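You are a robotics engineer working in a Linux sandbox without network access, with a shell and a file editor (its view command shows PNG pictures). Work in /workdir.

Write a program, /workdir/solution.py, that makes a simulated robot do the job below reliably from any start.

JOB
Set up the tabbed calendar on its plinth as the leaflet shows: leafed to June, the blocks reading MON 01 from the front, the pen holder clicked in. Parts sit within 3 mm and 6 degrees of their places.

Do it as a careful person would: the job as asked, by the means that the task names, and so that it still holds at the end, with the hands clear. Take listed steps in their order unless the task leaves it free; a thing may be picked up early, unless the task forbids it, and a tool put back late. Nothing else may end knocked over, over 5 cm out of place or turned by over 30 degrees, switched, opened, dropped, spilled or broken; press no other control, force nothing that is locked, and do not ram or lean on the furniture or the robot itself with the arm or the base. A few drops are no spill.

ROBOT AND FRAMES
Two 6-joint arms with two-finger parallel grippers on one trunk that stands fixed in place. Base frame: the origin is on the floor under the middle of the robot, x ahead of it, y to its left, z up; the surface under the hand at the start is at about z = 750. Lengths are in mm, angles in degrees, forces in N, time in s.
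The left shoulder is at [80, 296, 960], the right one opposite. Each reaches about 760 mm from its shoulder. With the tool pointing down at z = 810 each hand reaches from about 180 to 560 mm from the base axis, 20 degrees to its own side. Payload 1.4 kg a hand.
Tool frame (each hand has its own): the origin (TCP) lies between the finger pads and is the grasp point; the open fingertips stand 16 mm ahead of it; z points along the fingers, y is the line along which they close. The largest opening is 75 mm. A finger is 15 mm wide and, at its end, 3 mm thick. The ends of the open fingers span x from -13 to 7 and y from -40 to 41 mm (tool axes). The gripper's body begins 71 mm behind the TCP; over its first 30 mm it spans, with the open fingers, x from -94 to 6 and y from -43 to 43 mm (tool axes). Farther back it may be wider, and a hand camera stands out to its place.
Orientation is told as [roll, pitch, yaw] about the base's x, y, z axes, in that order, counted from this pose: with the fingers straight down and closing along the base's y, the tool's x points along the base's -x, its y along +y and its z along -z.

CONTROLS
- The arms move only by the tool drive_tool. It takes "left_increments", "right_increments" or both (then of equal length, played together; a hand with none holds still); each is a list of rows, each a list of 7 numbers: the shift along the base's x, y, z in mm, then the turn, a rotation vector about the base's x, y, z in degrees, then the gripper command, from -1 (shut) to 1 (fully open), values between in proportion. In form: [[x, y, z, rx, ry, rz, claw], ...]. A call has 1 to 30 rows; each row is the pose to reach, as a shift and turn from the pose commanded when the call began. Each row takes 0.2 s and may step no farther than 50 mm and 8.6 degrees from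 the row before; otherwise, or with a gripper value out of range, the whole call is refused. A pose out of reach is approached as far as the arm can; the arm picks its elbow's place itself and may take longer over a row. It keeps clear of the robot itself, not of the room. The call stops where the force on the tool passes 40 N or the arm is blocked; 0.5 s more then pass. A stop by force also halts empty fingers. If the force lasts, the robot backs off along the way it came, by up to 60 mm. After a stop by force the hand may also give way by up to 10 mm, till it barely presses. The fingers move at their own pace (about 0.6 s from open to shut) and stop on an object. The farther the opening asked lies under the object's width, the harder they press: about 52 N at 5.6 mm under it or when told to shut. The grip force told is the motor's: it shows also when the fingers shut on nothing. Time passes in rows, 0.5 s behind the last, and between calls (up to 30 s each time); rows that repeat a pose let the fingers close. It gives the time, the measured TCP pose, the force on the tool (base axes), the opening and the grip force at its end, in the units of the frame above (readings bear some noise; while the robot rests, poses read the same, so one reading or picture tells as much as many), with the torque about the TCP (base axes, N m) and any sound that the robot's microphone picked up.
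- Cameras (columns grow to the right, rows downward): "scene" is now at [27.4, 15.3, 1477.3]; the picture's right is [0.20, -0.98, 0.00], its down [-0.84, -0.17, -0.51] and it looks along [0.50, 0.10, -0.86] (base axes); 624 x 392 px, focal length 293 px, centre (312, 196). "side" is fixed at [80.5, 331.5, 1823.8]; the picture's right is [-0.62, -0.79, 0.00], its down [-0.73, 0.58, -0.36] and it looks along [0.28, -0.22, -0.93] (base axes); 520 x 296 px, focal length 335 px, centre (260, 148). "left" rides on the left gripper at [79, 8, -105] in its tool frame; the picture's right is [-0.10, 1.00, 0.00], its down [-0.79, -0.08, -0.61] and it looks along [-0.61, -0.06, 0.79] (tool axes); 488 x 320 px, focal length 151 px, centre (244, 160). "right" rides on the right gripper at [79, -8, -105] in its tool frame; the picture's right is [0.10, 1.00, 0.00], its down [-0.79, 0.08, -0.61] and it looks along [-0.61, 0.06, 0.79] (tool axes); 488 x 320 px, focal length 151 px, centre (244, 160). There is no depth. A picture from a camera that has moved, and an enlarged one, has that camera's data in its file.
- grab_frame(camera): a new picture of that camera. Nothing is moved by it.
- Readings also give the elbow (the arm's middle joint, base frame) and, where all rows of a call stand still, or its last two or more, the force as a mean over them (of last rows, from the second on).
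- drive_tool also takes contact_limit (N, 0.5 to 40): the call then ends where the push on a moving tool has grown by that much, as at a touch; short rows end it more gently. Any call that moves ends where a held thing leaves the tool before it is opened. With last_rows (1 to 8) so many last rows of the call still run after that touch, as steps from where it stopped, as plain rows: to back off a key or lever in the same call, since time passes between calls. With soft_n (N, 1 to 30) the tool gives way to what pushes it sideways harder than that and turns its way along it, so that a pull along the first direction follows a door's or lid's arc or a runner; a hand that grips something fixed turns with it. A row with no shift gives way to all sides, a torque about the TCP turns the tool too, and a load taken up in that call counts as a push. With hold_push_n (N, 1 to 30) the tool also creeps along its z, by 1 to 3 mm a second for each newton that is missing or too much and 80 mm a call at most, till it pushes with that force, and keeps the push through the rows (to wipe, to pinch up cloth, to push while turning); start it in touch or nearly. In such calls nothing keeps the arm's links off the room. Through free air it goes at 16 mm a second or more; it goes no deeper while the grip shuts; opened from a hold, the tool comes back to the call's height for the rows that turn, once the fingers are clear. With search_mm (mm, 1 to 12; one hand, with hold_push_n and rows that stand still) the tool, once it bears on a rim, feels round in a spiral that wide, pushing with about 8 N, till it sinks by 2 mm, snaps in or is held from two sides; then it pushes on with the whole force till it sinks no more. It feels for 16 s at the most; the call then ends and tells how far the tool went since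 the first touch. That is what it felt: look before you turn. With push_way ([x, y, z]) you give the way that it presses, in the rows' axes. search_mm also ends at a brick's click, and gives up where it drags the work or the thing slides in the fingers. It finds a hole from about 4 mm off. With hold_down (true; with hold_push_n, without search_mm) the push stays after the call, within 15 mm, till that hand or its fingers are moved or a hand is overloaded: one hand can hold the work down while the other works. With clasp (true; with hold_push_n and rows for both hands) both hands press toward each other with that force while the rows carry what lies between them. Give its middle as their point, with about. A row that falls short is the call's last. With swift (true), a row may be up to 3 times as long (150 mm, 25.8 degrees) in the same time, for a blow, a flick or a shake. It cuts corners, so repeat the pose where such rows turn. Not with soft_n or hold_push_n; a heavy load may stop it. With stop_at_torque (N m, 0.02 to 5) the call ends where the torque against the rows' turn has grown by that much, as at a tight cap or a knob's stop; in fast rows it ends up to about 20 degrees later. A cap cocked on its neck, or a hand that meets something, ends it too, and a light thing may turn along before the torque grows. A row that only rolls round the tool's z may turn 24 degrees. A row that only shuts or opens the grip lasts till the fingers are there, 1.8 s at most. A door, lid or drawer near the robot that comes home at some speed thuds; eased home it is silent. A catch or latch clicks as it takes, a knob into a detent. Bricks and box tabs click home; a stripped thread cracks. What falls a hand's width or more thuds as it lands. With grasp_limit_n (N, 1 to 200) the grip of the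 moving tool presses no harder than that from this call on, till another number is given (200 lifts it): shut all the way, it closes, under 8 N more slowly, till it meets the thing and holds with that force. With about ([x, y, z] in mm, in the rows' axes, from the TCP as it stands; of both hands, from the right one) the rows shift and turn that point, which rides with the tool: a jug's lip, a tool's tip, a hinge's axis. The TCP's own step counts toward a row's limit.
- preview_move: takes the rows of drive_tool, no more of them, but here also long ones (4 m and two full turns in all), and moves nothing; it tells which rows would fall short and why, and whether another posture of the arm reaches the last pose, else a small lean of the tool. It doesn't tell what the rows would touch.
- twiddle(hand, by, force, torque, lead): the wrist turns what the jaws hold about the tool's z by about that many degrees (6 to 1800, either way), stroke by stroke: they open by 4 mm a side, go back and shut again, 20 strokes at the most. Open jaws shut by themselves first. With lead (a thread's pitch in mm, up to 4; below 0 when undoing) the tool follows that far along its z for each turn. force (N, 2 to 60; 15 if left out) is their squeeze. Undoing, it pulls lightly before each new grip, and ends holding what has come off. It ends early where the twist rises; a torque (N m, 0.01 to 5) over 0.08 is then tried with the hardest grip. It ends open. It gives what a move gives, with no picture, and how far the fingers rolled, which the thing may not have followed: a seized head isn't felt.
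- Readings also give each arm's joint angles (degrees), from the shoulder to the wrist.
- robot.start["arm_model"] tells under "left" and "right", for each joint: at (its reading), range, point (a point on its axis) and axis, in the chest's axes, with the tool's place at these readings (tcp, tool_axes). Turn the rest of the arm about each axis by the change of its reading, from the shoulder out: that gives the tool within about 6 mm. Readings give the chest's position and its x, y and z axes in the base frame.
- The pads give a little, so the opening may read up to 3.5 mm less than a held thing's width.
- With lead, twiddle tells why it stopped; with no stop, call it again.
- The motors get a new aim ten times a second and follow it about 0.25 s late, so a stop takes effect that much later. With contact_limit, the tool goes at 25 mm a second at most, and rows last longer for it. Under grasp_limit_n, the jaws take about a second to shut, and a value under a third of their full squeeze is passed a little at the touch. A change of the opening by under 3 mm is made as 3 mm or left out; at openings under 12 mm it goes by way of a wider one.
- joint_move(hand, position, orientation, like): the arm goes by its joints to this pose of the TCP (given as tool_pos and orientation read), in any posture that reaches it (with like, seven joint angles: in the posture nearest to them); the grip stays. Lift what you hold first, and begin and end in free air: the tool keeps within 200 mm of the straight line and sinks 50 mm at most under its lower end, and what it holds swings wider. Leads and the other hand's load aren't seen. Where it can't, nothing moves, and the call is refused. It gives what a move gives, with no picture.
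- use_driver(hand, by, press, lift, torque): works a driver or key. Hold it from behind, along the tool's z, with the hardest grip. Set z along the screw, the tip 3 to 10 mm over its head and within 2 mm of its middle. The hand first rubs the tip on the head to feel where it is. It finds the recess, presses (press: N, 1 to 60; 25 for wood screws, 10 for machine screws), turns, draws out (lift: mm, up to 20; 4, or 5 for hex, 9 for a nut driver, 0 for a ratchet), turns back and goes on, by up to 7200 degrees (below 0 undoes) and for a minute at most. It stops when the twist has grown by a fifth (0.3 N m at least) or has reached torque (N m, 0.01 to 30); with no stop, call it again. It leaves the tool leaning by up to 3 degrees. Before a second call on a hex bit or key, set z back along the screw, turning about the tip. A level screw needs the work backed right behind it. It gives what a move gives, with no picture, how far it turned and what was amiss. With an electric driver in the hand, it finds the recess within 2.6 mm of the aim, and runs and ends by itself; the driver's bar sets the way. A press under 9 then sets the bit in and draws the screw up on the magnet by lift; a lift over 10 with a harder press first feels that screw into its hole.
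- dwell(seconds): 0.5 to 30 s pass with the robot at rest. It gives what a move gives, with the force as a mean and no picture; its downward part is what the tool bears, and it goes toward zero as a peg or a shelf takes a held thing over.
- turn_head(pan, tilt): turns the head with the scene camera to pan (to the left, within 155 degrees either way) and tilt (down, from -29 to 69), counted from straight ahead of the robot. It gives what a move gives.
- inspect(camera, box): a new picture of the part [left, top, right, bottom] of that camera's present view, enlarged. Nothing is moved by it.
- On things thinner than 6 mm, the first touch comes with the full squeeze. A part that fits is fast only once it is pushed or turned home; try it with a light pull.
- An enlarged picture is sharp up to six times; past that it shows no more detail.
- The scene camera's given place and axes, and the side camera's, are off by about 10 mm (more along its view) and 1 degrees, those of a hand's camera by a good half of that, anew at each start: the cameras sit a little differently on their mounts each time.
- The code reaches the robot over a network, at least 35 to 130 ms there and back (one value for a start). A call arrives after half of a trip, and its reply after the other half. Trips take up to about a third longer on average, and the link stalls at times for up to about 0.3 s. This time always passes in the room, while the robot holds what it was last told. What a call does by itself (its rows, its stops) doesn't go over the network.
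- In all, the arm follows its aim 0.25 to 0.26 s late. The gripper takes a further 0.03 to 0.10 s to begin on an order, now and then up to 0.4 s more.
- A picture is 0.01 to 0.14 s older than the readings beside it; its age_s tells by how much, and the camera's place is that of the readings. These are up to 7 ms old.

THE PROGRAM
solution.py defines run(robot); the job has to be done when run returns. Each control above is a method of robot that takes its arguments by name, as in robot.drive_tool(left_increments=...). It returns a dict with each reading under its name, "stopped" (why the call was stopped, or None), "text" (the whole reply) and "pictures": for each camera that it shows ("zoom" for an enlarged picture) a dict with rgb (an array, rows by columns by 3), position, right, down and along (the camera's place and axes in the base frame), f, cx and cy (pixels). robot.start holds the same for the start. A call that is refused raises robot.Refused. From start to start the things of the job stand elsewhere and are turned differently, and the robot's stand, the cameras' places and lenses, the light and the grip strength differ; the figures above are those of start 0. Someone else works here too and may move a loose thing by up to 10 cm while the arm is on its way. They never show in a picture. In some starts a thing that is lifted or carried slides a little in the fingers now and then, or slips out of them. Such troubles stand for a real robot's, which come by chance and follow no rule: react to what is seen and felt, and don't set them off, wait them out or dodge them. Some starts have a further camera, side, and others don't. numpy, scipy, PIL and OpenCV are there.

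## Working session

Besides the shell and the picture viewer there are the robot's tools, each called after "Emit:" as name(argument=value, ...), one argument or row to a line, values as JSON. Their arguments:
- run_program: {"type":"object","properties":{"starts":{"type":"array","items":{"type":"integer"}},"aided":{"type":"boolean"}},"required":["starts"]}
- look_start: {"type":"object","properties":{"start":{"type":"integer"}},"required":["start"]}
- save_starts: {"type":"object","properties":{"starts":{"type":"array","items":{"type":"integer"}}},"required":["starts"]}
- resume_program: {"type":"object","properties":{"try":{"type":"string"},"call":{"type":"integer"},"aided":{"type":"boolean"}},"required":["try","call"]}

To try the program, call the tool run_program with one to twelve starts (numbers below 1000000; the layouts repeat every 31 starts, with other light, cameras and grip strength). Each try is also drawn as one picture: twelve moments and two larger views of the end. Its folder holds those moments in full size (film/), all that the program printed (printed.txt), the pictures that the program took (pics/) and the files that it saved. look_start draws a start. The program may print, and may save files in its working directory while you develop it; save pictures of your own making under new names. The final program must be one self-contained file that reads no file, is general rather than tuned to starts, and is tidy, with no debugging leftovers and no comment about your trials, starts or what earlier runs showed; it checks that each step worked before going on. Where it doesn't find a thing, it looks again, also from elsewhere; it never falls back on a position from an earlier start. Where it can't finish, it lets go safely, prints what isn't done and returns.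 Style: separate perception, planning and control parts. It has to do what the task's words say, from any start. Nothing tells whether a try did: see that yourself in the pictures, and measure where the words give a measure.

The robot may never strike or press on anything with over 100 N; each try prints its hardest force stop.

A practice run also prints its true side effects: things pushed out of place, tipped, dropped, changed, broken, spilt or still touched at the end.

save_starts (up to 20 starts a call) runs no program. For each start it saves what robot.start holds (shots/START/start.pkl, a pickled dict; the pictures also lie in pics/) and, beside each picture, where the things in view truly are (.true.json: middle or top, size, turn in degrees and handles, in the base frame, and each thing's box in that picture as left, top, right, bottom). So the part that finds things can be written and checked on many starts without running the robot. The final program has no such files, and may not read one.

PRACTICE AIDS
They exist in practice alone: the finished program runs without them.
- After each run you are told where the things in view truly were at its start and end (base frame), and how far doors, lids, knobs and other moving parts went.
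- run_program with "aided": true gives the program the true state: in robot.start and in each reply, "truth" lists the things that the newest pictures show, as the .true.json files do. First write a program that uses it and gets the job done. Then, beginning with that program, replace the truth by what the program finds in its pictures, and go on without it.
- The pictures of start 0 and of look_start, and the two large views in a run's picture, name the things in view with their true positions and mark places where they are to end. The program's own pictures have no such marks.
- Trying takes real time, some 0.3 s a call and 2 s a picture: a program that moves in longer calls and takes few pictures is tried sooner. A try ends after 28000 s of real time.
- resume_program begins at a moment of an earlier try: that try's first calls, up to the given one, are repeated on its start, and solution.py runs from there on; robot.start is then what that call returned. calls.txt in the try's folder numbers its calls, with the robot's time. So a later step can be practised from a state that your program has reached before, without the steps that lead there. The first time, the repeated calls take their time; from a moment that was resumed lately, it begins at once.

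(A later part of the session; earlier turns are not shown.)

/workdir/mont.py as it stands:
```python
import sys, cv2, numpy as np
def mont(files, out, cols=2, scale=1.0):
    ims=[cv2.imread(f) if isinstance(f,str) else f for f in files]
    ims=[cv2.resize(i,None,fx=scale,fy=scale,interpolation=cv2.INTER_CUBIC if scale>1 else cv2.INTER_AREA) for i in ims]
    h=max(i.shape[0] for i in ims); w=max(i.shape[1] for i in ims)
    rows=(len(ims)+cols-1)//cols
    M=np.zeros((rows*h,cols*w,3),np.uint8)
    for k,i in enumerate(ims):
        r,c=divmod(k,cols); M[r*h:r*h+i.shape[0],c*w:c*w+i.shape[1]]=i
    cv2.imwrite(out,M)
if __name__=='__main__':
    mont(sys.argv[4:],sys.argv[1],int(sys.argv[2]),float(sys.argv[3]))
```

```bash
cd /workdir && cat dev/lab3.py; ls runs/092_start107/*.pkl; ./tr 092_start107 130 200
```

```text
import sys; sys.path.insert(0,'/workdir/src'); sys.path.insert(0,'/workdir/dev')
import pickle,os,time,traceback
import job as _job,cell as _cell,eyes as _eyes,vision as _vision,arms as _arms
from job import *
np.set_printoptions(precision=1,suppress=True,linewidth=200)
LOG=open('log.txt','a') if '/runs/' in os.getcwd() else sys.stdout
def log(*a,**k): print(*a,file=LOG,flush=True,**k)
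def truth(link,name,k=0):
    t=[t for t in link.readings.get('truth',[]) if t['name']==name]
    return t[k] if len(t)>k else None
def tr(link,*names):
    for t in link.readings.get('truth',[]):
        if any(n in t['name'] for n in names): log('   T',t['name'],t['centre'],t.get('yaw',''),t.get('tilt',''),t.get('now',''))
def draw(view,pairs,scale=1.5):
    im=cv2.resize(view.rgb.astype(np.uint8)[:,:,::-1],None,fx=scale,fy=scale,interpolation=cv2.INTER_CUBIC)
    for model,T in pairs:
        _,px,_,_=edge_pieces(view,model,T)
        for a,b in px: cv2.line(im,tuple(((a*scale-.5)*16).astype(int)),tuple(((b*scale-.5)*16).astype(int)),(0,255,0),1,cv2.LINE_AA,4)
    return im
_n=[0];DUMP=[0]
def snap(view,*pairs,tag='',**more):
    _n[0]+=1;cv2.imwrite(f'dbg_{_n[0]:03d}_{tag}.jpg',draw(view,pairs))
    pickle.dump(dict(rgb=view.rgb.astype(np.uint8),f=view.focal,cx=view.centre[0],cy=view.centre[1],camera=view.camera,free=view.free,**more),open(f'view_{_n[0]:03d}.pkl','wb'))
def load_view(path):
    d=pickle.load(open(path,'rb'));v=View(d,d['camera']);v.free=d['free'];return v,d
_locate=_vision.locate
def traced(view,model,guess,doubt,*a,**k):
    fit=_locate(view,model,guess,doubt,*a,**k);f=sys._getframe(1);who=f.f_code.co_name
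    while who in('sight','locate_block'): f=f.f_back;who=f.f_code.co_name
    if 'name' in f.f_locals: who+='_'+str(f.f_locals['name'])
    if DUMP[0] or fit.support<0.5: snap(view,(model,fit.frame),tag=who,guess=guess,frame=fit.frame,doubt=doubt)
    else: _n[0]+=1
    log(f' [{_n[0]}]',who,round(fit.support,2),fit.count,difference(fit.frame,guess),'wk',round(fit.weakest,2));return fit
if '/runs/' in os.getcwd():
    for m in list(sys.modules.values()):
        if getattr(m,'locate',None) is _locate: m.locate=traced
    _send=Hand.send
    def send(s,aims,**o):
        r=_send(s,aims,**o)
        if s.halted: log('  HALT',s.name,s.halted,s.link.readings.get(s.halted,''),s.joints)
        return r
    Hand.send=send
def save(j,name):
    r=j.link.robot;j.link.robot=None;j.link.readings.pop('pictures',None);pickle.dump(j,open(name+'.pkl','wb'));j.link.robot=r
def load(robot,path):
    j=pickle.load(open(path,'rb'));j.link.robot=robot;j.link.readings.update(robot.start);j.survey.__dict__.setdefault('earlier',{});return j
if '/runs/' in os.getcwd():
    TRACE=open('trace.txt','a');_call=Link.call
    def call(s,control,**a):
        r=_call(s,control,**a)
        if control not in('inspect','grab_frame'):
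            h='left' if 'left_increments' in a else 'right';R=s.readings;f=sys._getframe(1);names=[]
            while f and len(names)<6:
                if f.f_code.co_name not in('send','follow','run','<module>'): names.append(f.f_code.co_name)
                if f.f_code.co_name=='run': break
                f=f.f_back
            print(s.robot._n-1,R['clock'],h[0],len(a.get(h+'_increments',[])),'/'.join(names[:3][::-1]),R[h+'_tool_pos'],R[h+'_orientation'],'w',R[h+'_gripper_width'],R[h+'_grip_force'],'F',R[h+'_force'],r.get('stopped') or '',r.get('heard',''),*[f'{k}:{r[k]}' for k in r if k not in s.robot.start and k not in('stopped','text','pictures','truth','heard') and 'allow' not in k and 'mean' not in k],file=TRACE,flush=True)
        return r
    Link.call=call
    _settle=Hand.settle
    def settle(s,goal,point=None,*a,**k):
        r=_settle(s,goal,point,*a,**k);c=offset(*(FINGERTIP if point is None else point));print('   settled',r,difference(goal@c,s.pose@c),file=TRACE,flush=True);return r
    Hand.settle=settle
if '/runs/' in os.getcwd():
    JL=open('joints.txt','a');_send2=Hand.send
    def send2(s,aims,**o):
        q0=s.joints;r=_send2(s,aims,**o);q=s.joints;a=s.chain.solve(s.aim,q)[0];b=s.chain.solve(aims[-2],q)[0] if len(aims)>1 else q0
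        print(s.link.robot._n-1,int(s.name=='left'),len(aims),int(r),round(s.opening,1),*np.r_[q0,q,a,b,s.leads.ravel()].round(3),file=JL,flush=True);return r
    Hand.send=send2

TRUE={'tabbed calendar':(-17.6,11.3,82.8),'weekday block':place_of(SEATS['weekday']),'pen holder':place_of(SEATS['holder'])+[0,0,28],'desk pen':place_of(SEATS['pen'])+[0,0,67]}
def true_state(j):
    T=j.link.readings.get('truth',[]);p=[t for t in T if t['name']=='calendar plinth'];out=[]
    if not p: return ''
    P=pose(rz(p[0]['yaw']),np.array(p[0]['centre'])+[0,0,9])
    for t in T:
        if t['name'] in TRUE or t['name']=='date cube':
            c=transform(inverse(P),t['centre']);d=min((c-g for g in([TRUE[t['name']]] if t['name'] in TRUE else[place_of(SEATS[k]) for k in('white','red')])),key=length)
            if length(d)<40: out.append(f"{t['name'].split()[-1][:4]}{d} {wrap(t['yaw']-p[0]['yaw']):.0f}/{t.get('tilt',0):.0f}")
    return ' '.join(out)
if '/runs/' in os.getcwd():
    _ach=Job.achieve;_k=[0]
    def nm(f): return f.__name__ if hasattr(f,'__name__') else f.func.__name__+'_'+f.args[0]
    def ach(j,is_done,attempt,tries):
        def w(f,check):
            def g():
                try: r=f()
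                except Trouble as e:
                    log('## TROUBLE',nm(f),e,'call',j.link.robot._n-1,'t',j.link.readings['clock'],[round(a.hand.opening,1) for a in j.arms])
                    for a in j.arms:
                        if not a.parked: snap(a.camera.look(),tag='trouble_'+a.name)
                    snap(j.survey.head.look(),tag='trouble_head',truth=j.link.readings.get('truth'));raise
                k=f.args[0] if hasattr(f,'args') else 'calendar' if 'plinth'==j.layout.bases.get('calendar') else None
                m=difference(j.layout.on_plinth(k),SEATS.get(k,STANDING)) if check and k else ''
                if check and k=='calendar': m=f"{-calendar_miss(j.layout.on_plinth(k))} m{j.survey.month}"
                log('##',nm(f),r,m,'call',j.link.robot._n-1,'t',j.link.readings['clock'],true_state(j) if check else '')
                if check: save(j,f'state_{j.link.robot._n-1}')
                return r
            return g
        return _ach(j,w(is_done,1),w(attempt,0),tries)
    Job.achieve=ach
def resume(robot,path):
    j=load(robot,path);undone=j.do();j.withdraw();print(undone);return j
def true_of(j,name):
    T=j.link.readings.get('truth',[]);p=[t for t in T if t['name']=='calendar plinth']
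    key={'weekday':'weekday block','holder':'pen holder','pen':'desk pen'}.get(name,'date cube')
    if not p: return None
    P=pose(rz(p[0]['yaw']),np.array(p[0]['centre'])+[0,0,9]);c=[(transform(inverse(P),t['centre']),t) for t in T if t['name']==key]
    if not c: return None
    c,t=min(c,key=lambda e:length((e[0]-place_of(SEATS[name]))[:2]));return c,wrap(t['yaw']-p[0]['yaw']),t.get('tilt',0)
if '/runs/' in os.getcwd():
    _bring=Job.bring
    def bring(j,move,near):
        base=_bring(j,move,near);t=true_of(j,move.name)
        if t and move.base=='plinth':
            b=inverse(base)@move.arm.hand.pose@inverse(j.grip);mid={'holder':28,'pen':67}.get(move.name,0)
            log('## hover',move.name,move.arm.name,'true-believed',t[0]-transform(b,[0,0,mid]),'tilt',t[2],round(tilt_of(b)),'toolz',(inverse(base)@move.arm.hand.pose)[:3,2],'grip',difference(j.grip,move.grip),'call',j.link.robot._n-1)
            j.base_seen=base;save(j,f'hover_{j.link.robot._n-1}')
        return base
    Job.bring=bring
    _press=Hand.press
    def press(s,goal,force,rows=1):
        r=_press(s,goal,force,rows);j=sys._getframe(1).f_locals.get('self');t=isinstance(j,Job) and true_of(j,j.move.name)
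        if t: print('   pressed',np.array(force),'off goal',difference(s.pose,goal),'true',t[0]-place_of(SEATS[j.move.name]),t[1:],file=TRACE,flush=True)
        return r
    Hand.press=press
if '/runs/' in os.getcwd():
    _touch=Job.touch_plinth
    def touch_plinth(j,move,near):
        base=_touch(j,move,near);t=true_of(j,move.name)
        if t: log('## touched true-believed',t[0]-transform(inverse(base)@move.arm.hand.pose@inverse(j.grip),[0,0,28]),'shift',place_of(base)-place_of(j.base_seen),'call',j.link.robot._n-1)
        return base
    Job.touch_plinth=touch_plinth
runs/092_start107/state_153.pkl
runs/092_start107/state_183.pkl
runs/092_start107/state_190.pkl
runs/092_start107/state_2.pkl
runs/092_start107/state_220.pkl
runs/092_start107/state_257.pkl
runs/092_start107/state_294.pkl
runs/092_start107/state_49.pkl
runs/092_start107/state_50.pkl
runs/092_start107/view_015.pkl
runs/092_start107/view_016.pkl
runs/092_start107/view_017.pkl
runs/092_start107/view_018.pkl
runs/092_start107/view_070.pkl
runs/092_start107/view_071.pkl
runs/092_start107/view_072.pkl
runs/092_start107/view_075.pkl
runs/092_start107/view_076.pkl
runs/092_start107/view_077.pkl
runs/092_start107/view_078.pkl
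runs/092_start107/view_079.pkl
runs/092_start107/view_080.pkl
runs/092_start107/view_081.pkl
runs/092_start107/view_082.pkl
runs/092_start107/view_083.pkl
runs/092_start107/view_084.pkl
runs/092_start107/view_085.pkl
runs/092_start107/view_086.pkl
runs/092_start107/view_087.pkl
runs/092_start107/view_088.pkl
runs/092_start107/view_089.pkl
runs/092_start107/view_090.pkl
runs/092_start107/view_092.pkl
runs/092_start107/view_093.pkl
runs/092_start107/view_094.pkl
runs/092_start107/view_097.pkl
runs/092_start107/view_098.pkl
runs/092_start107/view_099.pkl
runs/092_start107/view_100.pkl
runs/092_start107/view_101.pkl
runs/092_start107/view_102.pkl
runs/092_start107/view_103.pkl
runs/092_start107/view_104.pkl
runs/092_start107/view_105.pkl
runs/092_start107/view_106.pkl
runs/092_start107/view_107.pkl
runs/092_start107/view_108.pkl
runs/092_start107/view_109.pkl
runs/092_start107/view_111.pkl
runs/092_start107/view_112.pkl
runs/092_start107/view_113.pkl
runs/092_start107/view_114.pkl
runs/092_start107/view_115.pkl
runs/092_start107/view_116.pkl
runs/092_start107/view_117.pkl
runs/092_start107/view_120.pkl
runs/092_start107/view_121.pkl
runs/092_start107/view_122.pkl
runs/092_start107/view_123.pkl
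runs/092_start107/view_124.pkl
runs/092_start107/view_125.pkl
runs/092_start107/view_126.pkl
runs/092_start107/view_127.pkl
runs/092_start107/view_128.pkl
runs/092_start107/view_129.pkl
runs/092_start107/view_130.pkl
runs/092_start107/view_131.pkl
runs/092_start107/view_132.pkl
runs/092_start107/view_133.pkl
runs/092_start107/view_134.pkl
runs/092_start107/view_135.pkl
runs/092_start107/view_136.pkl
runs/092_start107/view_137.pkl
runs/092_start107/view_138.pkl
runs/092_start107/view_140.pkl
runs/092_start107/view_143.pkl
runs/092_start107/view_144.pkl
130 160.4 r 1 settle/settle [545.1, 84.5, 940.0] [-10.9, -56.1, 96.1] w 11.4 53.8 F [-11.6, -4.8, -4.8] 
 settled True [-0.1 -0. -0.3 0.4 -0.2 0.2]
132 162.6 r 1 set_in_grooves/glide [546.1, 83.3, 939.1] [-11.4, -56.6, 96.7] w 11.4 53.8 F [7.9, 3.4, -1.9] 
133 163.4 r 1 settle/settle [544.3, 82.6, 938.5] [-10.7, -56.5, 96.3] w 11.4 53.9 F [-4.2, -2.4, -4.1] 
134 164.2 r 1 settle/settle [544.5, 84.4, 939.3] [-10.8, -56.8, 96.2] w 11.4 54.1 F [-6.0, -3.1, -4.5] 
135 165.0 r 1 settle/settle [545.5, 83.5, 939.8] [-11.4, -56.7, 96.9] w 11.4 53.6 F [3.7, 2.6, -1.3] 
136 165.9 r 1 settle/settle [545.6, 83.1, 939.5] [-11.0, -56.8, 96.4] w 11.4 54.0 F [2.7, 0.5, -2.3] 
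137 166.7 r 1 settle/settle [545.0, 83.9, 939.5] [-10.9, -56.8, 96.4] w 11.4 53.7 F [2.5, 0.1, -0.3] 
 settled True [0.5 -0.2 1. -0.1 -0.6 -0.1]
139 169.0 r 1 set_in_grooves/glide [546.3, 81.9, 939.0] [-11.8, -56.6, 96.8] w 11.4 54.0 F [9.7, 6.0, -0.7] 
140 169.8 r 1 settle/settle [545.2, 83.0, 943.8] [-11.6, -57.2, 97.2] w 11.4 53.7 F [-9.1, -3.5, -3.5] 
141 170.6 r 1 settle/settle [546.2, 83.1, 940.8] [-11.3, -56.8, 96.7] w 11.4 54.0 F [-3.3, -1.2, -1.5] 
142 171.4 r 1 settle/settle [547.3, 83.0, 946.6] [-11.5, -56.8, 96.5] w 11.4 53.4 F [3.0, 1.3, -0.8] 
143 172.2 r 1 settle/settle [547.0, 83.8, 941.1] [-10.4, -56.5, 95.8] w 11.4 54.5 F [-1.8, -1.4, -3.2] 
144 173.1 r 1 settle/settle [548.0, 84.4, 947.3] [-11.4, -56.5, 96.7] w 11.4 54.3 F [-1.0, -0.1, -2.5] 
 settled False [-2.4 -1.3 -7.4 0.2 -0.2 -0.1]
146 175.9 r 4 set_in_grooves/glide [544.1, 82.4, 939.4] [-12.2, -56.6, 97.3] w 11.4 54.2 F [6.8, 3.6, -1.4] 
147 176.7 r 1 let_go/relax [542.8, 80.9, 938.7] [-11.2, -56.1, 96.4] w 11.4 53.9 F [-0.7, 0.2, -1.0] 
148 177.7 r 1 let_go/open_to [542.7, 81.2, 938.4] [-11.2, -56.1, 96.4] w 34.2 0.1 F [-1.9, -0.5, -0.2] 
149 178.9 r 3 let_go/glide [536.5, 38.2, 962.2] [-10.8, -55.9, 96.1] w 34.2 0.0 F [8.2, 4.0, 0.9] 
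150 181.8 l 11 park/go [243.6, 493.2, 1010.7] [1.8, -2.2, 0.1] w 0.0 41.8 F [-1.3, -2.4, -1.7] 
151 186.2 r 18 park/go [310.1, -505.2, 1034.0] [-3.2, -10.5, 2.3] w 34.2 0.1 F [3.6, -2.7, 3.4] 
152 187.6 r 4 park/go [259.3, -485.5, 1009.8] [2.5, 3.2, -5.3] w 34.2 0.1 F [1.1, -1.3, 0.4] 
154 189.3 r 1 take_by_rings/open_to [258.0, -485.2, 1010.4] [2.6, 3.7, -5.2] w 50.2 0.0 F [-0.3, -0.6, 1.4] 
155 193.4 r 17 take_by_rings/go [437.9, -19.7, 891.1] [-25.4, -47.0, 105.8] w 50.2 0.1 F [-1.6, -1.9, 2.2] 
157 197.6 r 7 take_by_rings/glide [515.4, 63.4, 971.7] [-26.7, -53.2, 109.3] w 50.2 0.0 F [-7.7, -3.5, -2.1] 
158 198.6 r 2 close_in/glide [533.9, 78.9, 955.5] [-26.7, -53.1, 108.9] w 50.2 0.2 F [-7.5, -4.0, -0.8] 
159 199.4 r 1 settle/settle [535.8, 82.9, 958.5] [-29.1, -52.9, 111.2] w 50.2 0.2 F [-2.0, -1.3, 0.0] 
160 200.2 r 1 settle/settle [536.5, 80.6, 956.9] [-28.6, -52.2, 110.2] w 50.2 0.1 F [0.1, -0.8, 0.0] 
161 201.2 r 1 settle/settle [533.3, 79.1, 954.8] [-27.0, -52.5, 109.3] w 50.2 0.0 F [6.1, 2.1, 1.4] 
162 202.2 r 1 settle/settle [535.4, 79.6, 956.3] [-27.9, -52.6, 109.8] w 50.2 0.0 F [5.1, 2.5, 1.0] 
 settled True [-0.5 1.1 -0.4 0.3 0.4 0.6]
163 203.4 r 3 close_in/glide [528.2, 79.5, 927.8] [-27.5, -53.0, 110.2] w 50.2 0.0 F [2.3, 1.5, 1.3] 
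164 204.3 r 1 settle/settle [530.4, 80.0, 929.4] [-28.4, -53.2, 110.6] w 50.2 0.0 F [0.3, 0.5, 0.0] 
 settled True [-0.1 0.8 -0.3 -0.3 0.4 0.2]
165 205.3 r 1 take_by_rings/open_to [523.1, 82.4, 933.5] [-25.6, -55.0, 109.0] w 11.7 53.5 F [-0.9, -1.1, 1.7] 
166 206.1 l 1 set_in_grooves/open_to [243.2, 492.9, 1010.8] [1.7, -2.1, 0.2] w 0.0 42.5 F [-1.5, -1.7, -2.5] 
167 209.2 l 11 set_in_grooves/go [434.2, 253.0, 964.6] [-3.6, -52.1, -43.2] w 0.0 41.3 F [3.9, 1.2, 1.6] 
168 210.6 r 4 set_in_grooves/glide [533.2, 80.1, 940.3] [-17.6, -53.6, 101.3] w 11.5 54.4 F [-8.7, -3.8, -3.5] 
169 211.7 r 2 settle/glide [545.4, 79.2, 953.2] [-22.5, -53.4, 105.0] w 11.5 54.3 F [3.3, 1.5, -2.1] 
170 212.5 r 1 settle/settle [547.4, 80.8, 955.0] [-23.8, -53.7, 106.3] w 11.5 54.1 F [-3.9, -0.9, -2.3] 
171 213.3 r 1 settle/settle [546.5, 81.0, 955.2] [-23.1, -54.1, 105.5] w 11.5 54.0 F [-3.4, -2.6, -2.8] 
172 214.1 r 1 settle/settle [545.4, 82.3, 955.3] [-23.1, -54.0, 105.7] w 11.5 53.7 F [-3.2, -2.0, -2.2] 
 settled True [-0.4 -0.4 -0.4 0.1 -0.2 0. ]
174 216.7 r 3 set_in_grooves/glide [547.3, 80.1, 979.7] [-23.0, -53.7, 105.4] w 11.5 54.5 F [-9.9, -3.9, -5.6] 
178 217.9 l 1 let_go/relax [434.1, 253.4, 964.1] [-3.7, -52.1, -43.1] w 0.0 41.2 F [-1.9, -0.2, -0.9] 
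179 218.7 l 1 let_go/open_to [434.1, 253.4, 964.1] [-3.7, -52.1, -43.1] w 0.0 41.7 F [-1.7, 0.1, -1.6] 
180 219.9 l 3 let_go/glide [409.9, 283.9, 995.8] [-3.2, -51.9, -43.4] w 0.0 42.0 F [-0.2, -0.7, -2.3] 
181 222.8 l 11 park/go [242.3, 490.9, 1010.9] [1.6, -1.9, 0.9] w 0.0 41.0 F [-2.8, -2.3, -3.0] 
182 228.5 r 18 park/go [462.8, -226.0, 1035.9] [-23.6, -48.8, 108.3] w 11.4 54.0 F [4.3, -1.4, -0.2] 
183 230.6 r 7 park/go [467.8, -272.4, 976.5] [-25.6, -54.1, 107.5] w 11.4 54.0 F [-3.3, 2.9, -3.2] 
185 232.0 r 3 park/go [464.4, -268.7, 1021.8] [-27.1, -53.5, 108.9] w 11.4 53.7 F [-1.0, 0.9, -3.6] 
186 236.5 r 18 carry_to/go [534.2, -136.3, 984.8] [66.1, -57.5, 2.5] w 11.4 53.9 F [0.9, -1.1, -1.0] 
187 240.1 r 15 carry_to/go [520.2, -43.9, 949.6] [91.3, -24.7, -5.4] w 11.4 54.3 F [-6.1, -0.6, -0.1] 
```

```bash
cd /workdir && python3 mont.py dbg/m.png 3 0.9 runs/092_start107/dbg_070* runs/092_start107/dbg_071* runs/092_start107/dbg_072* runs/092_start107/dbg_075* runs/092_start107/dbg_076* runs/092_start107/dbg_098*
```

```text
(no output)
```

View /workdir/dbg/m.png

```text
The path /workdir/dbg/m.png does not exist. Please provide a valid path.
```

```bash
cd /workdir && cat mont.py; ls dbg | tail -5; grep -v "^ \[.*sight_large_plinth" runs/092_start107/log.txt | sed -n '/call 50 /,$p' | head -70 | cut -c1-200; ./tr 092_start107 88 130; ./tr 092_start107 187 225
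```

```text
import sys, cv2, numpy as np
def mont(files, out, cols=2, scale=1.0):
    ims=[cv2.imread(f) if isinstance(f,str) else f for f in files]
    ims=[cv2.resize(i,None,fx=scale,fy=scale,interpolation=cv2.INTER_CUBIC if scale>1 else cv2.INTER_AREA) for i in ims]
    h=max(i.shape[0] for i in ims); w=max(i.shape[1] for i in ims)
    rows=(len(ims)+cols-1)//cols
    M=np.zeros((rows*h,cols*w,3),np.uint8)
    for k,i in enumerate(ims):
        r,c=divmod(k,cols); M[r*h:r*h+i.shape[0],c*w:c*w+i.shape[1]]=i
    cv2.imwrite(out,M)
if __name__=='__main__':
    mont(sys.argv[4:],sys.argv[1],int(sys.argv[2]),float(sys.argv[3]))
dbg
## plinth_is_handy True  call 50 t 62.5 
## calendar_stands False  call 50 t 62.5 
 [42] sight_large_calendar 0.64 83 [-0.1  0.  -0.1  0.1  0.2  0. ] wk 0.63
 [43] learn_print 0.72 94 [-0.4  0.3 -0.9  0.2  0.5  0.1] wk 0.72
 [44] lift_calendar 0.94 205 [-1.  -0.3  0.1  0.8  0.9 -0.3] wk 0.93
 [45] lift_calendar 0.88 189 [-3.   3.4 -1.7 -0.3  0.6  0.5] wk 0.88
 [46] take_by_rings 0.85 197 [-0.5  0.5 -7.2  1.2  0.9  0.2] wk 0.77
 [47] take_by_rings 0.82 199 [ 2.  -3.8 -1.1  0.5  0.4 -0.1] wk 0.75
 [48] swing_open 0.87 213 [-1.6  2.2  2.5 -4.  -4.7 -1.6] wk 0.82
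 [49] watch_calendar 0.77 173 [-0.7 -0.2 -5.7  0.  -0.  -1. ] wk 0.72
 [50] watch_calendar 0.71 91 [ 0.4  0.2 -0.2  0.3 -0.2 -0. ] wk 0.64
 [51] watch_calendar 0.81 185 [-1.   0.  -0.3  0.2 -0.3  0. ] wk 0.82
 [52] watch_calendar 0.77 80 [ 0.4  0.  -0.7  0.3  0.1 -0. ] wk 0.68
 [53] watch_calendar 0.8 184 [ 1.3 -1.7 -0.9  0.4  0.4 -0.1] wk 0.81
 [54] watch_calendar 0.74 74 [ 0.4 -0.1 -0.8  0.3  0.2 -0.1] wk 0.7
 [55] watch_calendar 0.81 184 [ 0.4  0.1 -0.6  0.3  0.2  0.1] wk 0.82
 [56] watch_calendar 0.75 74 [ 0.4  0.  -0.7  0.3  0.1 -0.1] wk 0.66
 [57] watch_calendar 0.78 177 [ 2.  -3.2 -0.4  0.3 -0.2 -0.4] wk 0.76
 [58] watch_calendar 0.71 82 [ 0.4  0.  -0.8  0.3  0.2 -0.1] wk 0.67
 [59] watch_calendar 0.81 190 [ 2.  -1.8 -2.1  0.2  0.6 -0.1] wk 0.8
 [60] watch_calendar 0.74 74 [ 0.3  0.  -0.8  0.3  0.2 -0.1] wk 0.67
 [61] watch_calendar 0.81 189 [-0.8  0.5  0.2  0.3 -0.   0. ] wk 0.8
 [62] watch_calendar 0.77 76 [ 0.4 -0.1 -0.6  0.3  0.1 -0. ] wk 0.7
 [63] watch_calendar 0.79 179 [ 1.7 -0.4 -0.9  0.4  0.1  0.1] wk 0.76
 [64] watch_calendar 0.71 83 [ 0.4 -0.1 -0.7  0.3  0.1 -0.1] wk 0.66
## stand_calendar None  call 149 t 178.9 
 [65] inspect_calendar 0.82 58 [-11.2  -3.9   0.5   0.4  -3.6   0.2] wk 0.82
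 [66] inspect_calendar 0.7 87 [ 0.  -0.1 -0.1  0.  -0.   0. ] wk 0.59
## calendar_stands False [ 6.  -5.3 -0. ] m0 call 153 t 187.6 cale[ 6.6 -6.3  0.2] 0/80
 [67] take_by_rings 0.69 168 [-3.7  2.1  0.3 -0.3  0.6  0.3] wk 0.7
 [68] watch_calendar 0.76 166 [-0.2 -5.  -1.8  3.6 -9.3  0.1] wk 0.7
 [69] watch_calendar 0.76 122 [ 1.5  0.1 -0.3  0.3  0.   0.1] wk 0.68
## TROUBLE stand_calendar the calendar's back board has swung in call 174 t 216.7 [0.0, 11.5]
## calendar_stands False  call 183 t 230.6 
 [74] swing_open 0.82 200 [-0.4  2.   0.7  0.5 -1.2  0.3] wk 0.74
## TROUBLE stand_calendar there is no way for the calendar call 188 t 240.1 [0.0, 11.4]
## calendar_stands False  call 190 t 240.1 
 [96] swing_open 0.83 201 [-0.2  2.   0.1 -0.6 -0.7 -0.1] wk 0.74
## TROUBLE stand_calendar there is no way for the calendar call 218 t 291.2 [0.0, 11.4]
## calendar_stands False  call 220 t 291.2 
 [119] swing_open 0.82 199 [-0.2  2.1  0.1 -0.6 -0.6 -0.1] wk 0.72
## TROUBLE stand_calendar there is no way for the calendar call 255 t 355.2 [0.0, 11.4]
## calendar_stands False  call 257 t 355.2 
 [142] swing_open 0.88 214 [-0.5  2.1  0.5 -0.8 -0.8 -0.1] wk 0.83
## TROUBLE stand_calendar there is no way for the calendar call 292 t 426.3 [0.0, 11.4]
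## calendar_stands False  call 294 t 426.3 
88 117.2 r 18 carry_to/go [570.3, 16.1, 968.8] [45.9, -60.5, 23.9] w 11.4 53.7 F [-8.3, -2.4, -2.7] 
89 120.4 r 12 carry_to/go [537.7, 76.9, 961.4] [-7.5, -53.9, 91.8] w 11.4 53.9 F [0.0, -0.4, -1.4] 
90 121.4 l 1 set_in_grooves/open_to [244.6, 493.2, 1012.5] [2.0, -2.6, 0.2] w 0.0 41.0 F [0.6, 0.5, -1.0] 
91 124.4 l 11 set_in_grooves/go [436.0, 254.3, 964.8] [-2.9, -52.2, -43.5] w 0.0 41.4 F [1.1, 0.2, 1.2] 
92 125.7 r 3 set_in_grooves/glide [542.8, 80.3, 946.1] [-9.7, -54.9, 93.7] w 11.4 54.6 F [10.9, 3.7, 0.3] 
93 126.5 r 1 settle/settle [541.7, 81.8, 951.5] [-10.1, -55.7, 94.5] w 11.4 53.5 F [-2.7, -1.9, -4.1] 
94 127.2 r 1 settle/settle [543.9, 82.1, 960.7] [-11.7, -55.9, 95.7] w 11.4 54.6 F [-4.7, -2.1, -3.6] 
95 128.1 r 1 settle/settle [543.2, 82.4, 959.7] [-12.1, -55.7, 96.4] w 11.4 54.0 F [-2.0, -2.1, -1.5] 
96 128.9 r 1 settle/settle [544.0, 82.1, 955.3] [-10.9, -56.0, 94.9] w 11.4 54.3 F [5.1, 2.5, -1.0] 
97 129.7 r 1 settle/settle [543.9, 81.9, 955.6] [-11.2, -56.1, 95.4] w 11.4 53.8 F [-2.5, -2.4, -3.7] 
 settled True [-0.3 0.9 1. -0.1 -0.3 -0.1]
99 131.8 r 1 set_in_grooves/glide [544.5, 81.3, 949.3] [-11.8, -56.1, 96.6] w 11.4 54.1 F [1.8, 0.9, -0.5] 
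100 132.6 r 1 settle/settle [542.3, 83.7, 948.0] [-11.8, -56.1, 97.0] w 11.4 53.7 F [-1.4, -0.7, -2.4] 
101 133.5 r 1 settle/settle [544.2, 81.6, 947.3] [-12.6, -55.9, 97.7] w 11.4 54.5 F [-5.7, -2.4, -4.4] 
102 134.3 r 1 settle/settle [542.7, 82.9, 947.8] [-12.4, -56.1, 97.9] w 11.4 54.0 F [5.6, 2.7, -2.4] 
103 135.1 r 1 settle/settle [543.8, 82.2, 948.3] [-11.9, -56.4, 96.9] w 11.4 54.1 F [9.2, 5.2, -0.6] 
 settled True [0.2 -0.1 0.8 -0.1 -0. 0. ]
105 137.3 r 1 set_in_grooves/glide [545.3, 81.1, 943.0] [-11.6, -56.4, 96.6] w 11.4 54.4 F [-2.0, -0.1, -0.6] 
106 138.1 r 1 settle/settle [544.2, 81.2, 939.3] [-10.4, -56.0, 95.7] w 11.4 53.6 F [-3.7, -1.0, -3.4] 
107 138.9 r 1 settle/settle [545.0, 82.6, 941.7] [-11.1, -56.2, 96.3] w 11.4 54.1 F [-6.0, -3.5, -3.8] 
108 139.7 r 1 settle/settle [544.1, 83.4, 941.5] [-11.1, -56.1, 96.4] w 11.4 54.0 F [-9.2, -4.8, -4.4] 
109 140.6 r 1 settle/settle [544.8, 82.3, 941.8] [-11.1, -56.0, 96.2] w 11.4 53.6 F [-5.8, -2.2, -3.8] 
110 141.4 r 1 settle/settle [545.8, 81.9, 944.2] [-11.6, -56.0, 96.6] w 11.4 54.2 F [2.2, 1.8, -2.3] 
 settled False [-1. 0.8 -4. 0.4 0.2 0. ]
112 143.6 r 1 set_in_grooves/glide [545.3, 81.7, 952.4] [-11.4, -56.4, 96.5] w 11.4 53.8 F [3.9, 1.9, -2.0] 
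113 144.4 r 1 settle/settle [547.1, 83.3, 953.1] [-12.6, -56.6, 97.5] w 11.4 54.1 F [1.0, 0.6, -0.7] 
114 145.2 r 1 settle/settle [544.7, 83.1, 945.9] [-11.4, -56.3, 96.7] w 11.4 53.9 F [4.3, 0.6, -1.3] 
115 146.1 r 1 settle/settle [545.1, 81.4, 946.6] [-10.9, -56.3, 95.9] w 11.4 53.9 F [3.6, 2.9, -2.6] 
116 146.9 r 1 settle/settle [545.4, 83.2, 946.8] [-11.4, -56.5, 96.4] w 11.4 53.9 F [0.1, 0.1, -2.0] 
117 147.7 r 1 settle/settle [545.3, 82.1, 946.9] [-11.0, -56.7, 96.2] w 11.4 54.2 F [-4.9, -0.9, -4.1] 
 settled True [1.2 -0.9 1.9 -0.3 -0.4 -0.1]
119 149.8 r 1 set_in_grooves/glide [546.5, 83.0, 945.7] [-12.6, -56.2, 97.4] w 11.4 53.6 F [7.6, 3.2, -0.8] 
120 150.8 r 1 settle/settle [544.1, 80.3, 948.2] [-11.6, -56.0, 96.5] w 11.4 54.2 F [9.0, 4.7, -1.3] 
121 151.6 r 1 settle/settle [543.8, 80.8, 948.1] [-11.4, -56.0, 96.3] w 11.4 54.0 F [-3.6, -1.9, -4.2] 
122 152.5 r 1 settle/settle [544.4, 81.1, 948.5] [-11.8, -56.0, 96.7] w 11.4 54.2 F [0.3, 0.4, -1.4] 
123 153.3 r 1 settle/settle [545.4, 81.7, 951.3] [-12.2, -56.2, 96.9] w 11.4 54.1 F [-4.7, -3.0, -3.2] 
124 154.3 r 1 settle/settle [544.9, 82.2, 948.3] [-11.5, -56.1, 96.4] w 11.4 54.0 F [-10.7, -5.8, -3.8] 
 settled True [1. -0.2 0.7 0.3 -0.2 -0. ]
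126 156.7 r 2 set_in_grooves/glide [546.0, 82.9, 942.4] [-11.8, -56.6, 96.9] w 11.4 54.9 F [6.3, 3.6, 0.1] 
127 157.7 r 1 settle/settle [545.6, 82.3, 937.1] [-10.6, -56.5, 96.0] w 11.4 54.3 F [1.2, 0.1, -1.2] 
128 158.6 r 1 settle/settle [544.1, 84.9, 941.2] [-10.8, -56.5, 96.4] w 11.4 53.8 F [-7.9, -4.1, -4.6] 
129 159.4 r 1 settle/settle [546.7, 82.3, 941.5] [-11.2, -56.2, 96.1] w 11.4 54.6 F [-4.0, -0.6, -1.8] 
130 160.4 r 1 settle/settle [545.1, 84.5, 940.0] [-10.9, -56.1, 96.1] w 11.4 53.8 F [-11.6, -4.8, -4.8] 
 settled True [-0.1 -0. -0.3 0.4 -0.2 0.2]
187 240.1 r 15 carry_to/go [520.2, -43.9, 949.6] [91.3, -24.7, -5.4] w 11.4 54.3 F [-6.1, -0.6, -0.1] 
201 267.3 l 18 cameras/go [331.7, 128.2, 929.8] [19.7, 19.8, -113.2] w 0.0 41.8 F [0.8, 0.6, 1.2] 
202 268.3 l 2 cameras/go [311.1, 98.1, 924.4] [20.9, 22.5, -122.4] w 0.0 41.2 F [1.4, -1.7, -1.1] 
213 283.6 l 18 park/go [268.5, 473.7, 1008.2] [5.0, -1.9, -10.2] w 0.0 41.3 F [2.1, 0.9, -0.3] 
214 284.6 l 2 park/go [243.1, 493.6, 1014.8] [2.7, -3.1, 0.5] w 0.0 41.8 F [-2.4, -1.1, -2.8] 
215 287.9 l 13 cameras/go [459.9, 374.7, 910.7] [10.3, 10.7, -82.6] w 0.0 41.8 F [1.3, 0.4, 1.3] 
217 291.2 l 13 park/go [247.6, 493.5, 1015.5] [2.5, -3.3, 0.6] w 0.0 41.2 F [1.3, -0.7, 0.0] 
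```

```bash
cd /workdir && python3 mont.py /tmp/m.png 3 0.7 runs/092_start107/dbg_070* runs/092_start107/dbg_071* runs/092_start107/dbg_072* runs/092_start107/dbg_075* runs/092_start107/dbg_076* runs/092_start107/dbg_098*; grep "sight_large_plinth" runs/092_start107/log.txt | head -30 | cut -c1-120; cat src/parts.py | sed -n 1,140p
```

```text
 [3] sight_large_plinth 0.88 240 [-0.2 -0.5  0.  -0.   0.1 -0.8] wk 0.86
 [39] sight_large_plinth 0.87 235 [ 0.  0.  0. -0. -0.  0.] wk 0.8
 [40] sight_large_plinth 0.87 236 [ 0. -0.  0. -0.  0. -0.] wk 0.83
 [41] sight_large_plinth 0.87 236 [-0.  0.  0. -0.  0.  0.] wk 0.83
 [73] sight_large_plinth 0.87 235 [ 0.9  0.3  0.  -0.   0.   0.1] wk 0.8
 [77] sight_large_plinth 0.45 121 [-0. -0.  0. -0. -0. -0.] wk 0.44
 [78] sight_large_plinth 0.43 117 [  9.2 -17.6  -0.   -0.    0.    5.2] wk 0.4
 [79] sight_large_plinth 0.12 34 [ 0.  -1.3 -0.   0.   0.   0.3] wk 0.11
 [80] sight_large_plinth 0.07 17 [-0.2 -0.2  0.  -0.  -0.  -0.5] wk 0.03
 [81] sight_large_plinth 0.08 19 [-0.1 -1.1 -0.  -0.   0.   0.2] wk 0.07
 [82] sight_large_plinth 0.08 21 [ 0.7 -1.2  0.  -0.  -0.   1.3] wk 0.07
 [83] sight_large_plinth 0.1 26 [-0.9  1.4 -0.  -0.   0.   0.2] wk 0.06
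 [84] sight_large_plinth 0.19 54 [-8.2  6.  -0.   0.  -0.   2.3] wk 0.18
 [85] sight_large_plinth 0.15 42 [-8.3  1.  -0.   0.  -0.  -0.7] wk 0.12
 [86] sight_large_plinth 0.42 93 [ 1.  -0.7 -1.   0.2 -0.5 -0.1] wk 0.36
 [87] sight_large_plinth 0.49 79 [ 0.8 -1.  -2.4 -0.1 -1.1 -0.9] wk 0.14
 [88] sight_large_plinth 0.21 44 [-1.2 -4.5  5.2  0.2 -0.5 -0.7] wk 0.04
 [89] sight_large_plinth 0.05 10 [-0.2  0.6  0.4 -0.4  0.  -0.3] wk 0.04
 [90] sight_large_plinth 0.05 11 [-0.5  0.7  0.   0.1 -0.   0.3] wk 0.04
 [91] sight_large_plinth 0.5 49 [  3.3 -24.1  -0.6   0.3  -0.2  -3.3] wk 0.2
 [92] sight_large_plinth 0.29 33 [  3.  -10.1   5.4   0.   -0.4  -3.7] wk 0.03
 [93] sight_large_plinth 0.35 83 [-1.3 27.1 -1.4 -0.8 -1.1 -1.2] wk 0.13
 [94] sight_large_plinth 0.08 19 [ 0.6  1.5 -1.  -0.   0.1  0.3] wk 0.08
 [95] sight_large_plinth 0.77 17 [-2.9 -0.6 -1.7 -0.4 -0.1 -0.2] wk 0.56
 [99] sight_large_plinth 0.43 118 [ 2.9  0.6  0.  -0.  -0.1  0.2] wk 0.41
 [100] sight_large_plinth 0.34 91 [ 9.5 -4.7 -0.  -0.   0.   5.2] wk 0.06
 [101] sight_large_plinth 0.12 33 [-0.2 -2.9 -0.   0.   0.   3.3] wk 0.08
 [102] sight_large_plinth 0.08 21 [ 0.6  1.7 -0.  -0.   0.  -0.8] wk 0.06
 [103] sight_large_plinth 0.08 19 [-0.5 -0.9 -0.   0.   0.   0.1] wk 0.07
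 [104] sight_large_plinth 0.08 21 [-1.5 -1.6  0.  -0.  -0.   1.3] wk 0.07
from vision import *
# ======================================================================
# The parts: their sizes, and edge models of them
# ======================================================================
PAD_TOP = 755.0
PLINTH_TOP = 773.0

# Plinth frame: origin in the middle of its top, x to its right, y to its back.
PLINTH_LOW, PLINTH_HIGH = np.array([-162.5, -90, -18]), np.array([162.5, 90, 0])
PLINTH_CORNERS = box_corners(PLINTH_LOW, PLINTH_HIGH)
RECESS_DEPTH = 5.0
GROOVES = np.array([[-17.6, -8.1, 0], [-17.6, 72.0, 0]])
GROOVE_SIZE = np.array([268.8, 11.6])
POCKETS = {"weekday": np.array([-79.6, -62.4, 0]), "white": np.array([-22.7, -62.4, 0]),
           "red": np.array([18.3, -62.4, 0])}
HOLE = np.array([134.6, -53.3, 0])

# Block frames: origin in the middle, z up; the weekday block reads MON from -y.
BLOCK_SIZES = {"weekday": np.array([62.0, 30, 30]), "white": np.full(3, 30.0), "red": np.full(3, 30.0)}
BEVELS = {"weekday": 0.9, "white": 0.2, "red": 0.9}

# Calendar frame: origin in the middle of the ring axis, x to the right, y from foot to rings,
# z out of the front page.
HALF_WIDTH, FOOT, PAGE_FOOT = 109.0, -171.4, -138.5
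TAB_END, TAB_PITCH, TAB_HEIGHT = 133.0, 21.43, 20.1
EAR_END, EAR_TOP = 128.5, -144.5
FRONT_FACE, BACK_FACE = -1.8, -7.0
HINGE, SPREAD = np.array([0, -8, -4.4]), 27.7
CALENDAR_BOX = ([-TAB_END, FOOT, BACK_FACE], [TAB_END, 7, 5])
BACK_BOARD_BOX = ([-TAB_END, FOOT - HINGE[1], -8], [TAB_END, 0, 1])
BACK_BOARD = offset(*HINGE) @ pose(rx(SPREAD))
STANDING = offset(*GROOVES[0] - [0, 0.2, RECESS_DEPTH]) @ pose(rx(90 - SPREAD / 2)) @ offset(0, -FOOT, 3)
TENT_CORNERS = np.r_[box_corners(*CALENDAR_BOX), transform(BACK_BOARD, box_corners(*BACK_BOARD_BOX))]
JUNE = 5
TAB_COLOURS = np.array([[48, 98, 175], [118, 68, 160], [52, 142, 92],
                        [205, 168, 42], [215, 105, 52], [178, 48, 55]], float)

# Holder, pen and rack frames: origin in the middle of the underside, z up.
SHAPES = {"plinth": [(PLINTH_LOW, PLINTH_HIGH)], "calendar": [CALENDAR_BOX],
          "riser": [([-80, -140, -45], [80, -25, BACK_FACE - 1])],
          "rack": [([-55, -25, 0], [55, 25, 34])],
          "holder": [([-12, -12, 0], [12, 12, 14]), ([-9, -9, 14], [9, 9, 56])],
          "pen": [([-5, -5, 0], [5, 5, 134])],
          **{name: [(-size / 2, size / 2)] for name, size in BLOCK_SIZES.items()}}

PEG_RADIUS, PEG_LENGTH, BORE_DEPTH = 5.0, 10.0, 40.0
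RIM = np.array([8.3, 0, 56])
ROD_SIZES = {"holder": np.array([18.0, 18, 56]), "pen": np.array([10.0, 10, 134])}
PART_SIZES = {**BLOCK_SIZES, **ROD_SIZES}

# Where the loose parts are to end, in the plinth's frame.
SEATS = {**{name: offset(*pocket + 9.3 * Z) for name, pocket in POCKETS.items()},
         "holder": offset(*HOLE - PEG_LENGTH * Z), "pen": offset(*HOLE + 6 * Z)}

# The holes that the rods stand in: a rod's pose there, how much of it is hidden, and its play.
SOCKETS = {("holder", "rack"): (offset(-28, 0, 24), 10, (1, 1, 0.7, 0.7, 0.7, 0.1)),
           ("holder", "plinth"): (SEATS["holder"], 10, (0.5, 0.5, 0.5, 3, 3, 0.1)),
           ("pen", "rack"): (offset(30, 0, 5), 36, (1, 1, 0.7, 2, 2, 0.1)),
           ("pen", "plinth"): (SEATS["pen"], 50, (0.8, 0.8, 0.5, 3, 3, 0.1))}

# The poses in which the loose parts come to rest on a level top, with their middles over the origin.
STANCES = {"weekday": [offset(z=15), pose(ry(90), 31 * Z)], "white": [offset(z=15)], "red": [offset(z=15)],
           "holder": [pose(ry(94), [-28, 0, 13]), pose(ry(-94), [28, 0, 13]), np.eye(4), pose(ry(180), 56 * Z)],
           "pen": [pose(ry(90), [-67, 0, 5]), pose(ry(-90), [67, 0, 5])]}

PAD_CORNERS = np.array([[-430.0, -160, 0], [430, -160, 0], [430, 160, 0], [-430, 160, 0]])
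PAD_THICKNESS = 5.0
PATCHES = {"pad": Patch([0, 0, 0], [860, 320], [-0.135, -0.045, -0.55], [0.06, 0.07, 0.3]),
           "plinth": Patch([0, 0, 0], [325, 180], [0.23, -0.15, -0.7], [0.08, 0.09, 0.35]),
           "calendar": Patch([0, -155, 0], [218, 33], [-0.35, 0.45, -0.8], [0.14, 0.14, 0.3]),
           "rack": Patch([0, 0, 26], [110, 54], [0.19, -0.34, -0.45], [0.08, 0.1, 0.35]),
           "weekday": Patch([0, 0, 7], [62, 36], [-0.045, 0.06, -1.35], [0.06, 0.06, 0.35]),
           "white": Patch([0, 0, 15], [28, 28], [-0.03, 0.045, 0.25], [0.05, 0.05, 0.14]),
           "red": Patch([0, 0, 8], [32, 32], [0.9, 0, -0.8], [0.25, 0.15, 0.4])}

PAD_TINT = unit([-1, -0.7, -0.9])
WOOD_TINT = unit([1, -1, 0])
BOARD_TINT = unit([-1, -0.2, 1.2])
GOLD_TINT = unit([1, 0.7, 0])


def chroma(colour):
    return unit(colour - np.mean(colour, -1, keepdims=True))


def pad_edges():
    """The pad's outline against the desk; in front, that is its lower edge."""
    edges = Edges(25)
    for k, inward in enumerate((Y, -X, -Y, X)):
        edges.rim(PAD_CORNERS[[k, (k + 1) % 4]] - (k == 0) * PAD_THICKNESS * Z, Z, inward, PAD_TINT)
    return edges


def add_recess(edges, centre, size):
    """The rim of a rectangular recess, and the foot of each wall that can be seen."""
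    corners = centre + np.array([[-1, -1, 0], [1, -1, 0], [1, 1, 0], [-1, 1, 0]]) * np.r_[size, 0] / 2
    for k, wall in enumerate((Y, -X, -Y, X)):
        a, b = corners[k], corners[(k + 1) % 4]
        sunk = 2.2 * wall - 4.7 * Z
        edges.line(a, b, (Z, wall), wall - Z, DARKER, trim=1.5)
        edges.line(a, b, (Z, -wall), wall, DARKER, trim=1.5)
        edges.line(a + sunk, b + sunk, (wall - 0.15 * Z, (size[1 - k % 2] - 2) * Z - 5 * wall), Z, DARKER, trim=2.5)


def plinth_edges(piece):
    edges = Edges(piece).box(PLINTH_LOW, PLINTH_HIGH, WOOD_TINT, crease=DARKER)
    for groove in GROOVES:
        add_recess(edges, groove, GROOVE_SIZE)
    for name, pocket in POCKETS.items():
        add_recess(edges, pocket, BLOCK_SIZES[name][:2] + [3.5, 4.2])
    return edges.add(Edges().ring(-0.8, 5.5, DARKER, count=10), offset(*HOLE))


def page_height(month, y):
    return 1 + (3.7 - 0.42 * month) * y / PAGE_FOOT


def tab_corners(month):
    """The corners of a month's tab (January is 0) while its leaf lies on the front board."""
    side = 1 - 2 * (month % 2)
    low = PAGE_FOOT + month // 2 * TAB_PITCH
    corners = np.array([[HALF_WIDTH, low, 0], [TAB_END, low, 0],
                        [TAB_END, low + TAB_HEIGHT, 0], [HALF_WIDTH, low + TAB_HEIGHT, 0]]) * [side, 1, 1]
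    corners[:, 2] = page_height(month, corners[:, 1])
    return corners


def calendar_edges(first_month=0):
    """The front of the calendar, with the leaves from this month on."""
    edges = Edges(15)
    span = np.array([-X, X]) * HALF_WIDTH
    edges.line(*span + [0, FOOT, FRONT_FACE], (Z, Y), Y, BOARD_TINT)
    edges.line(*span + [0, FOOT, FRONT_FACE], (Z, -Y), Y, BOARD_TINT)
    if first_month == 0:
        edges.rim(span + Z, Z, -Y, LIGHTER)
        edges.rim(span + [0, -74.7, 3.0], Z, Y, LIGHTER)
        edges.rim([[-100, -99.6, 3.7], [-3, -99.6, 3.7]], Z, -Y, LIGHTER)
        edges.rim([[1, -86.0, 3.3], [105, -86.0, 3.3]], Z, -Y, LIGHTER)
    for month in range(first_month, 12):
        corners = tab_corners(month)
```

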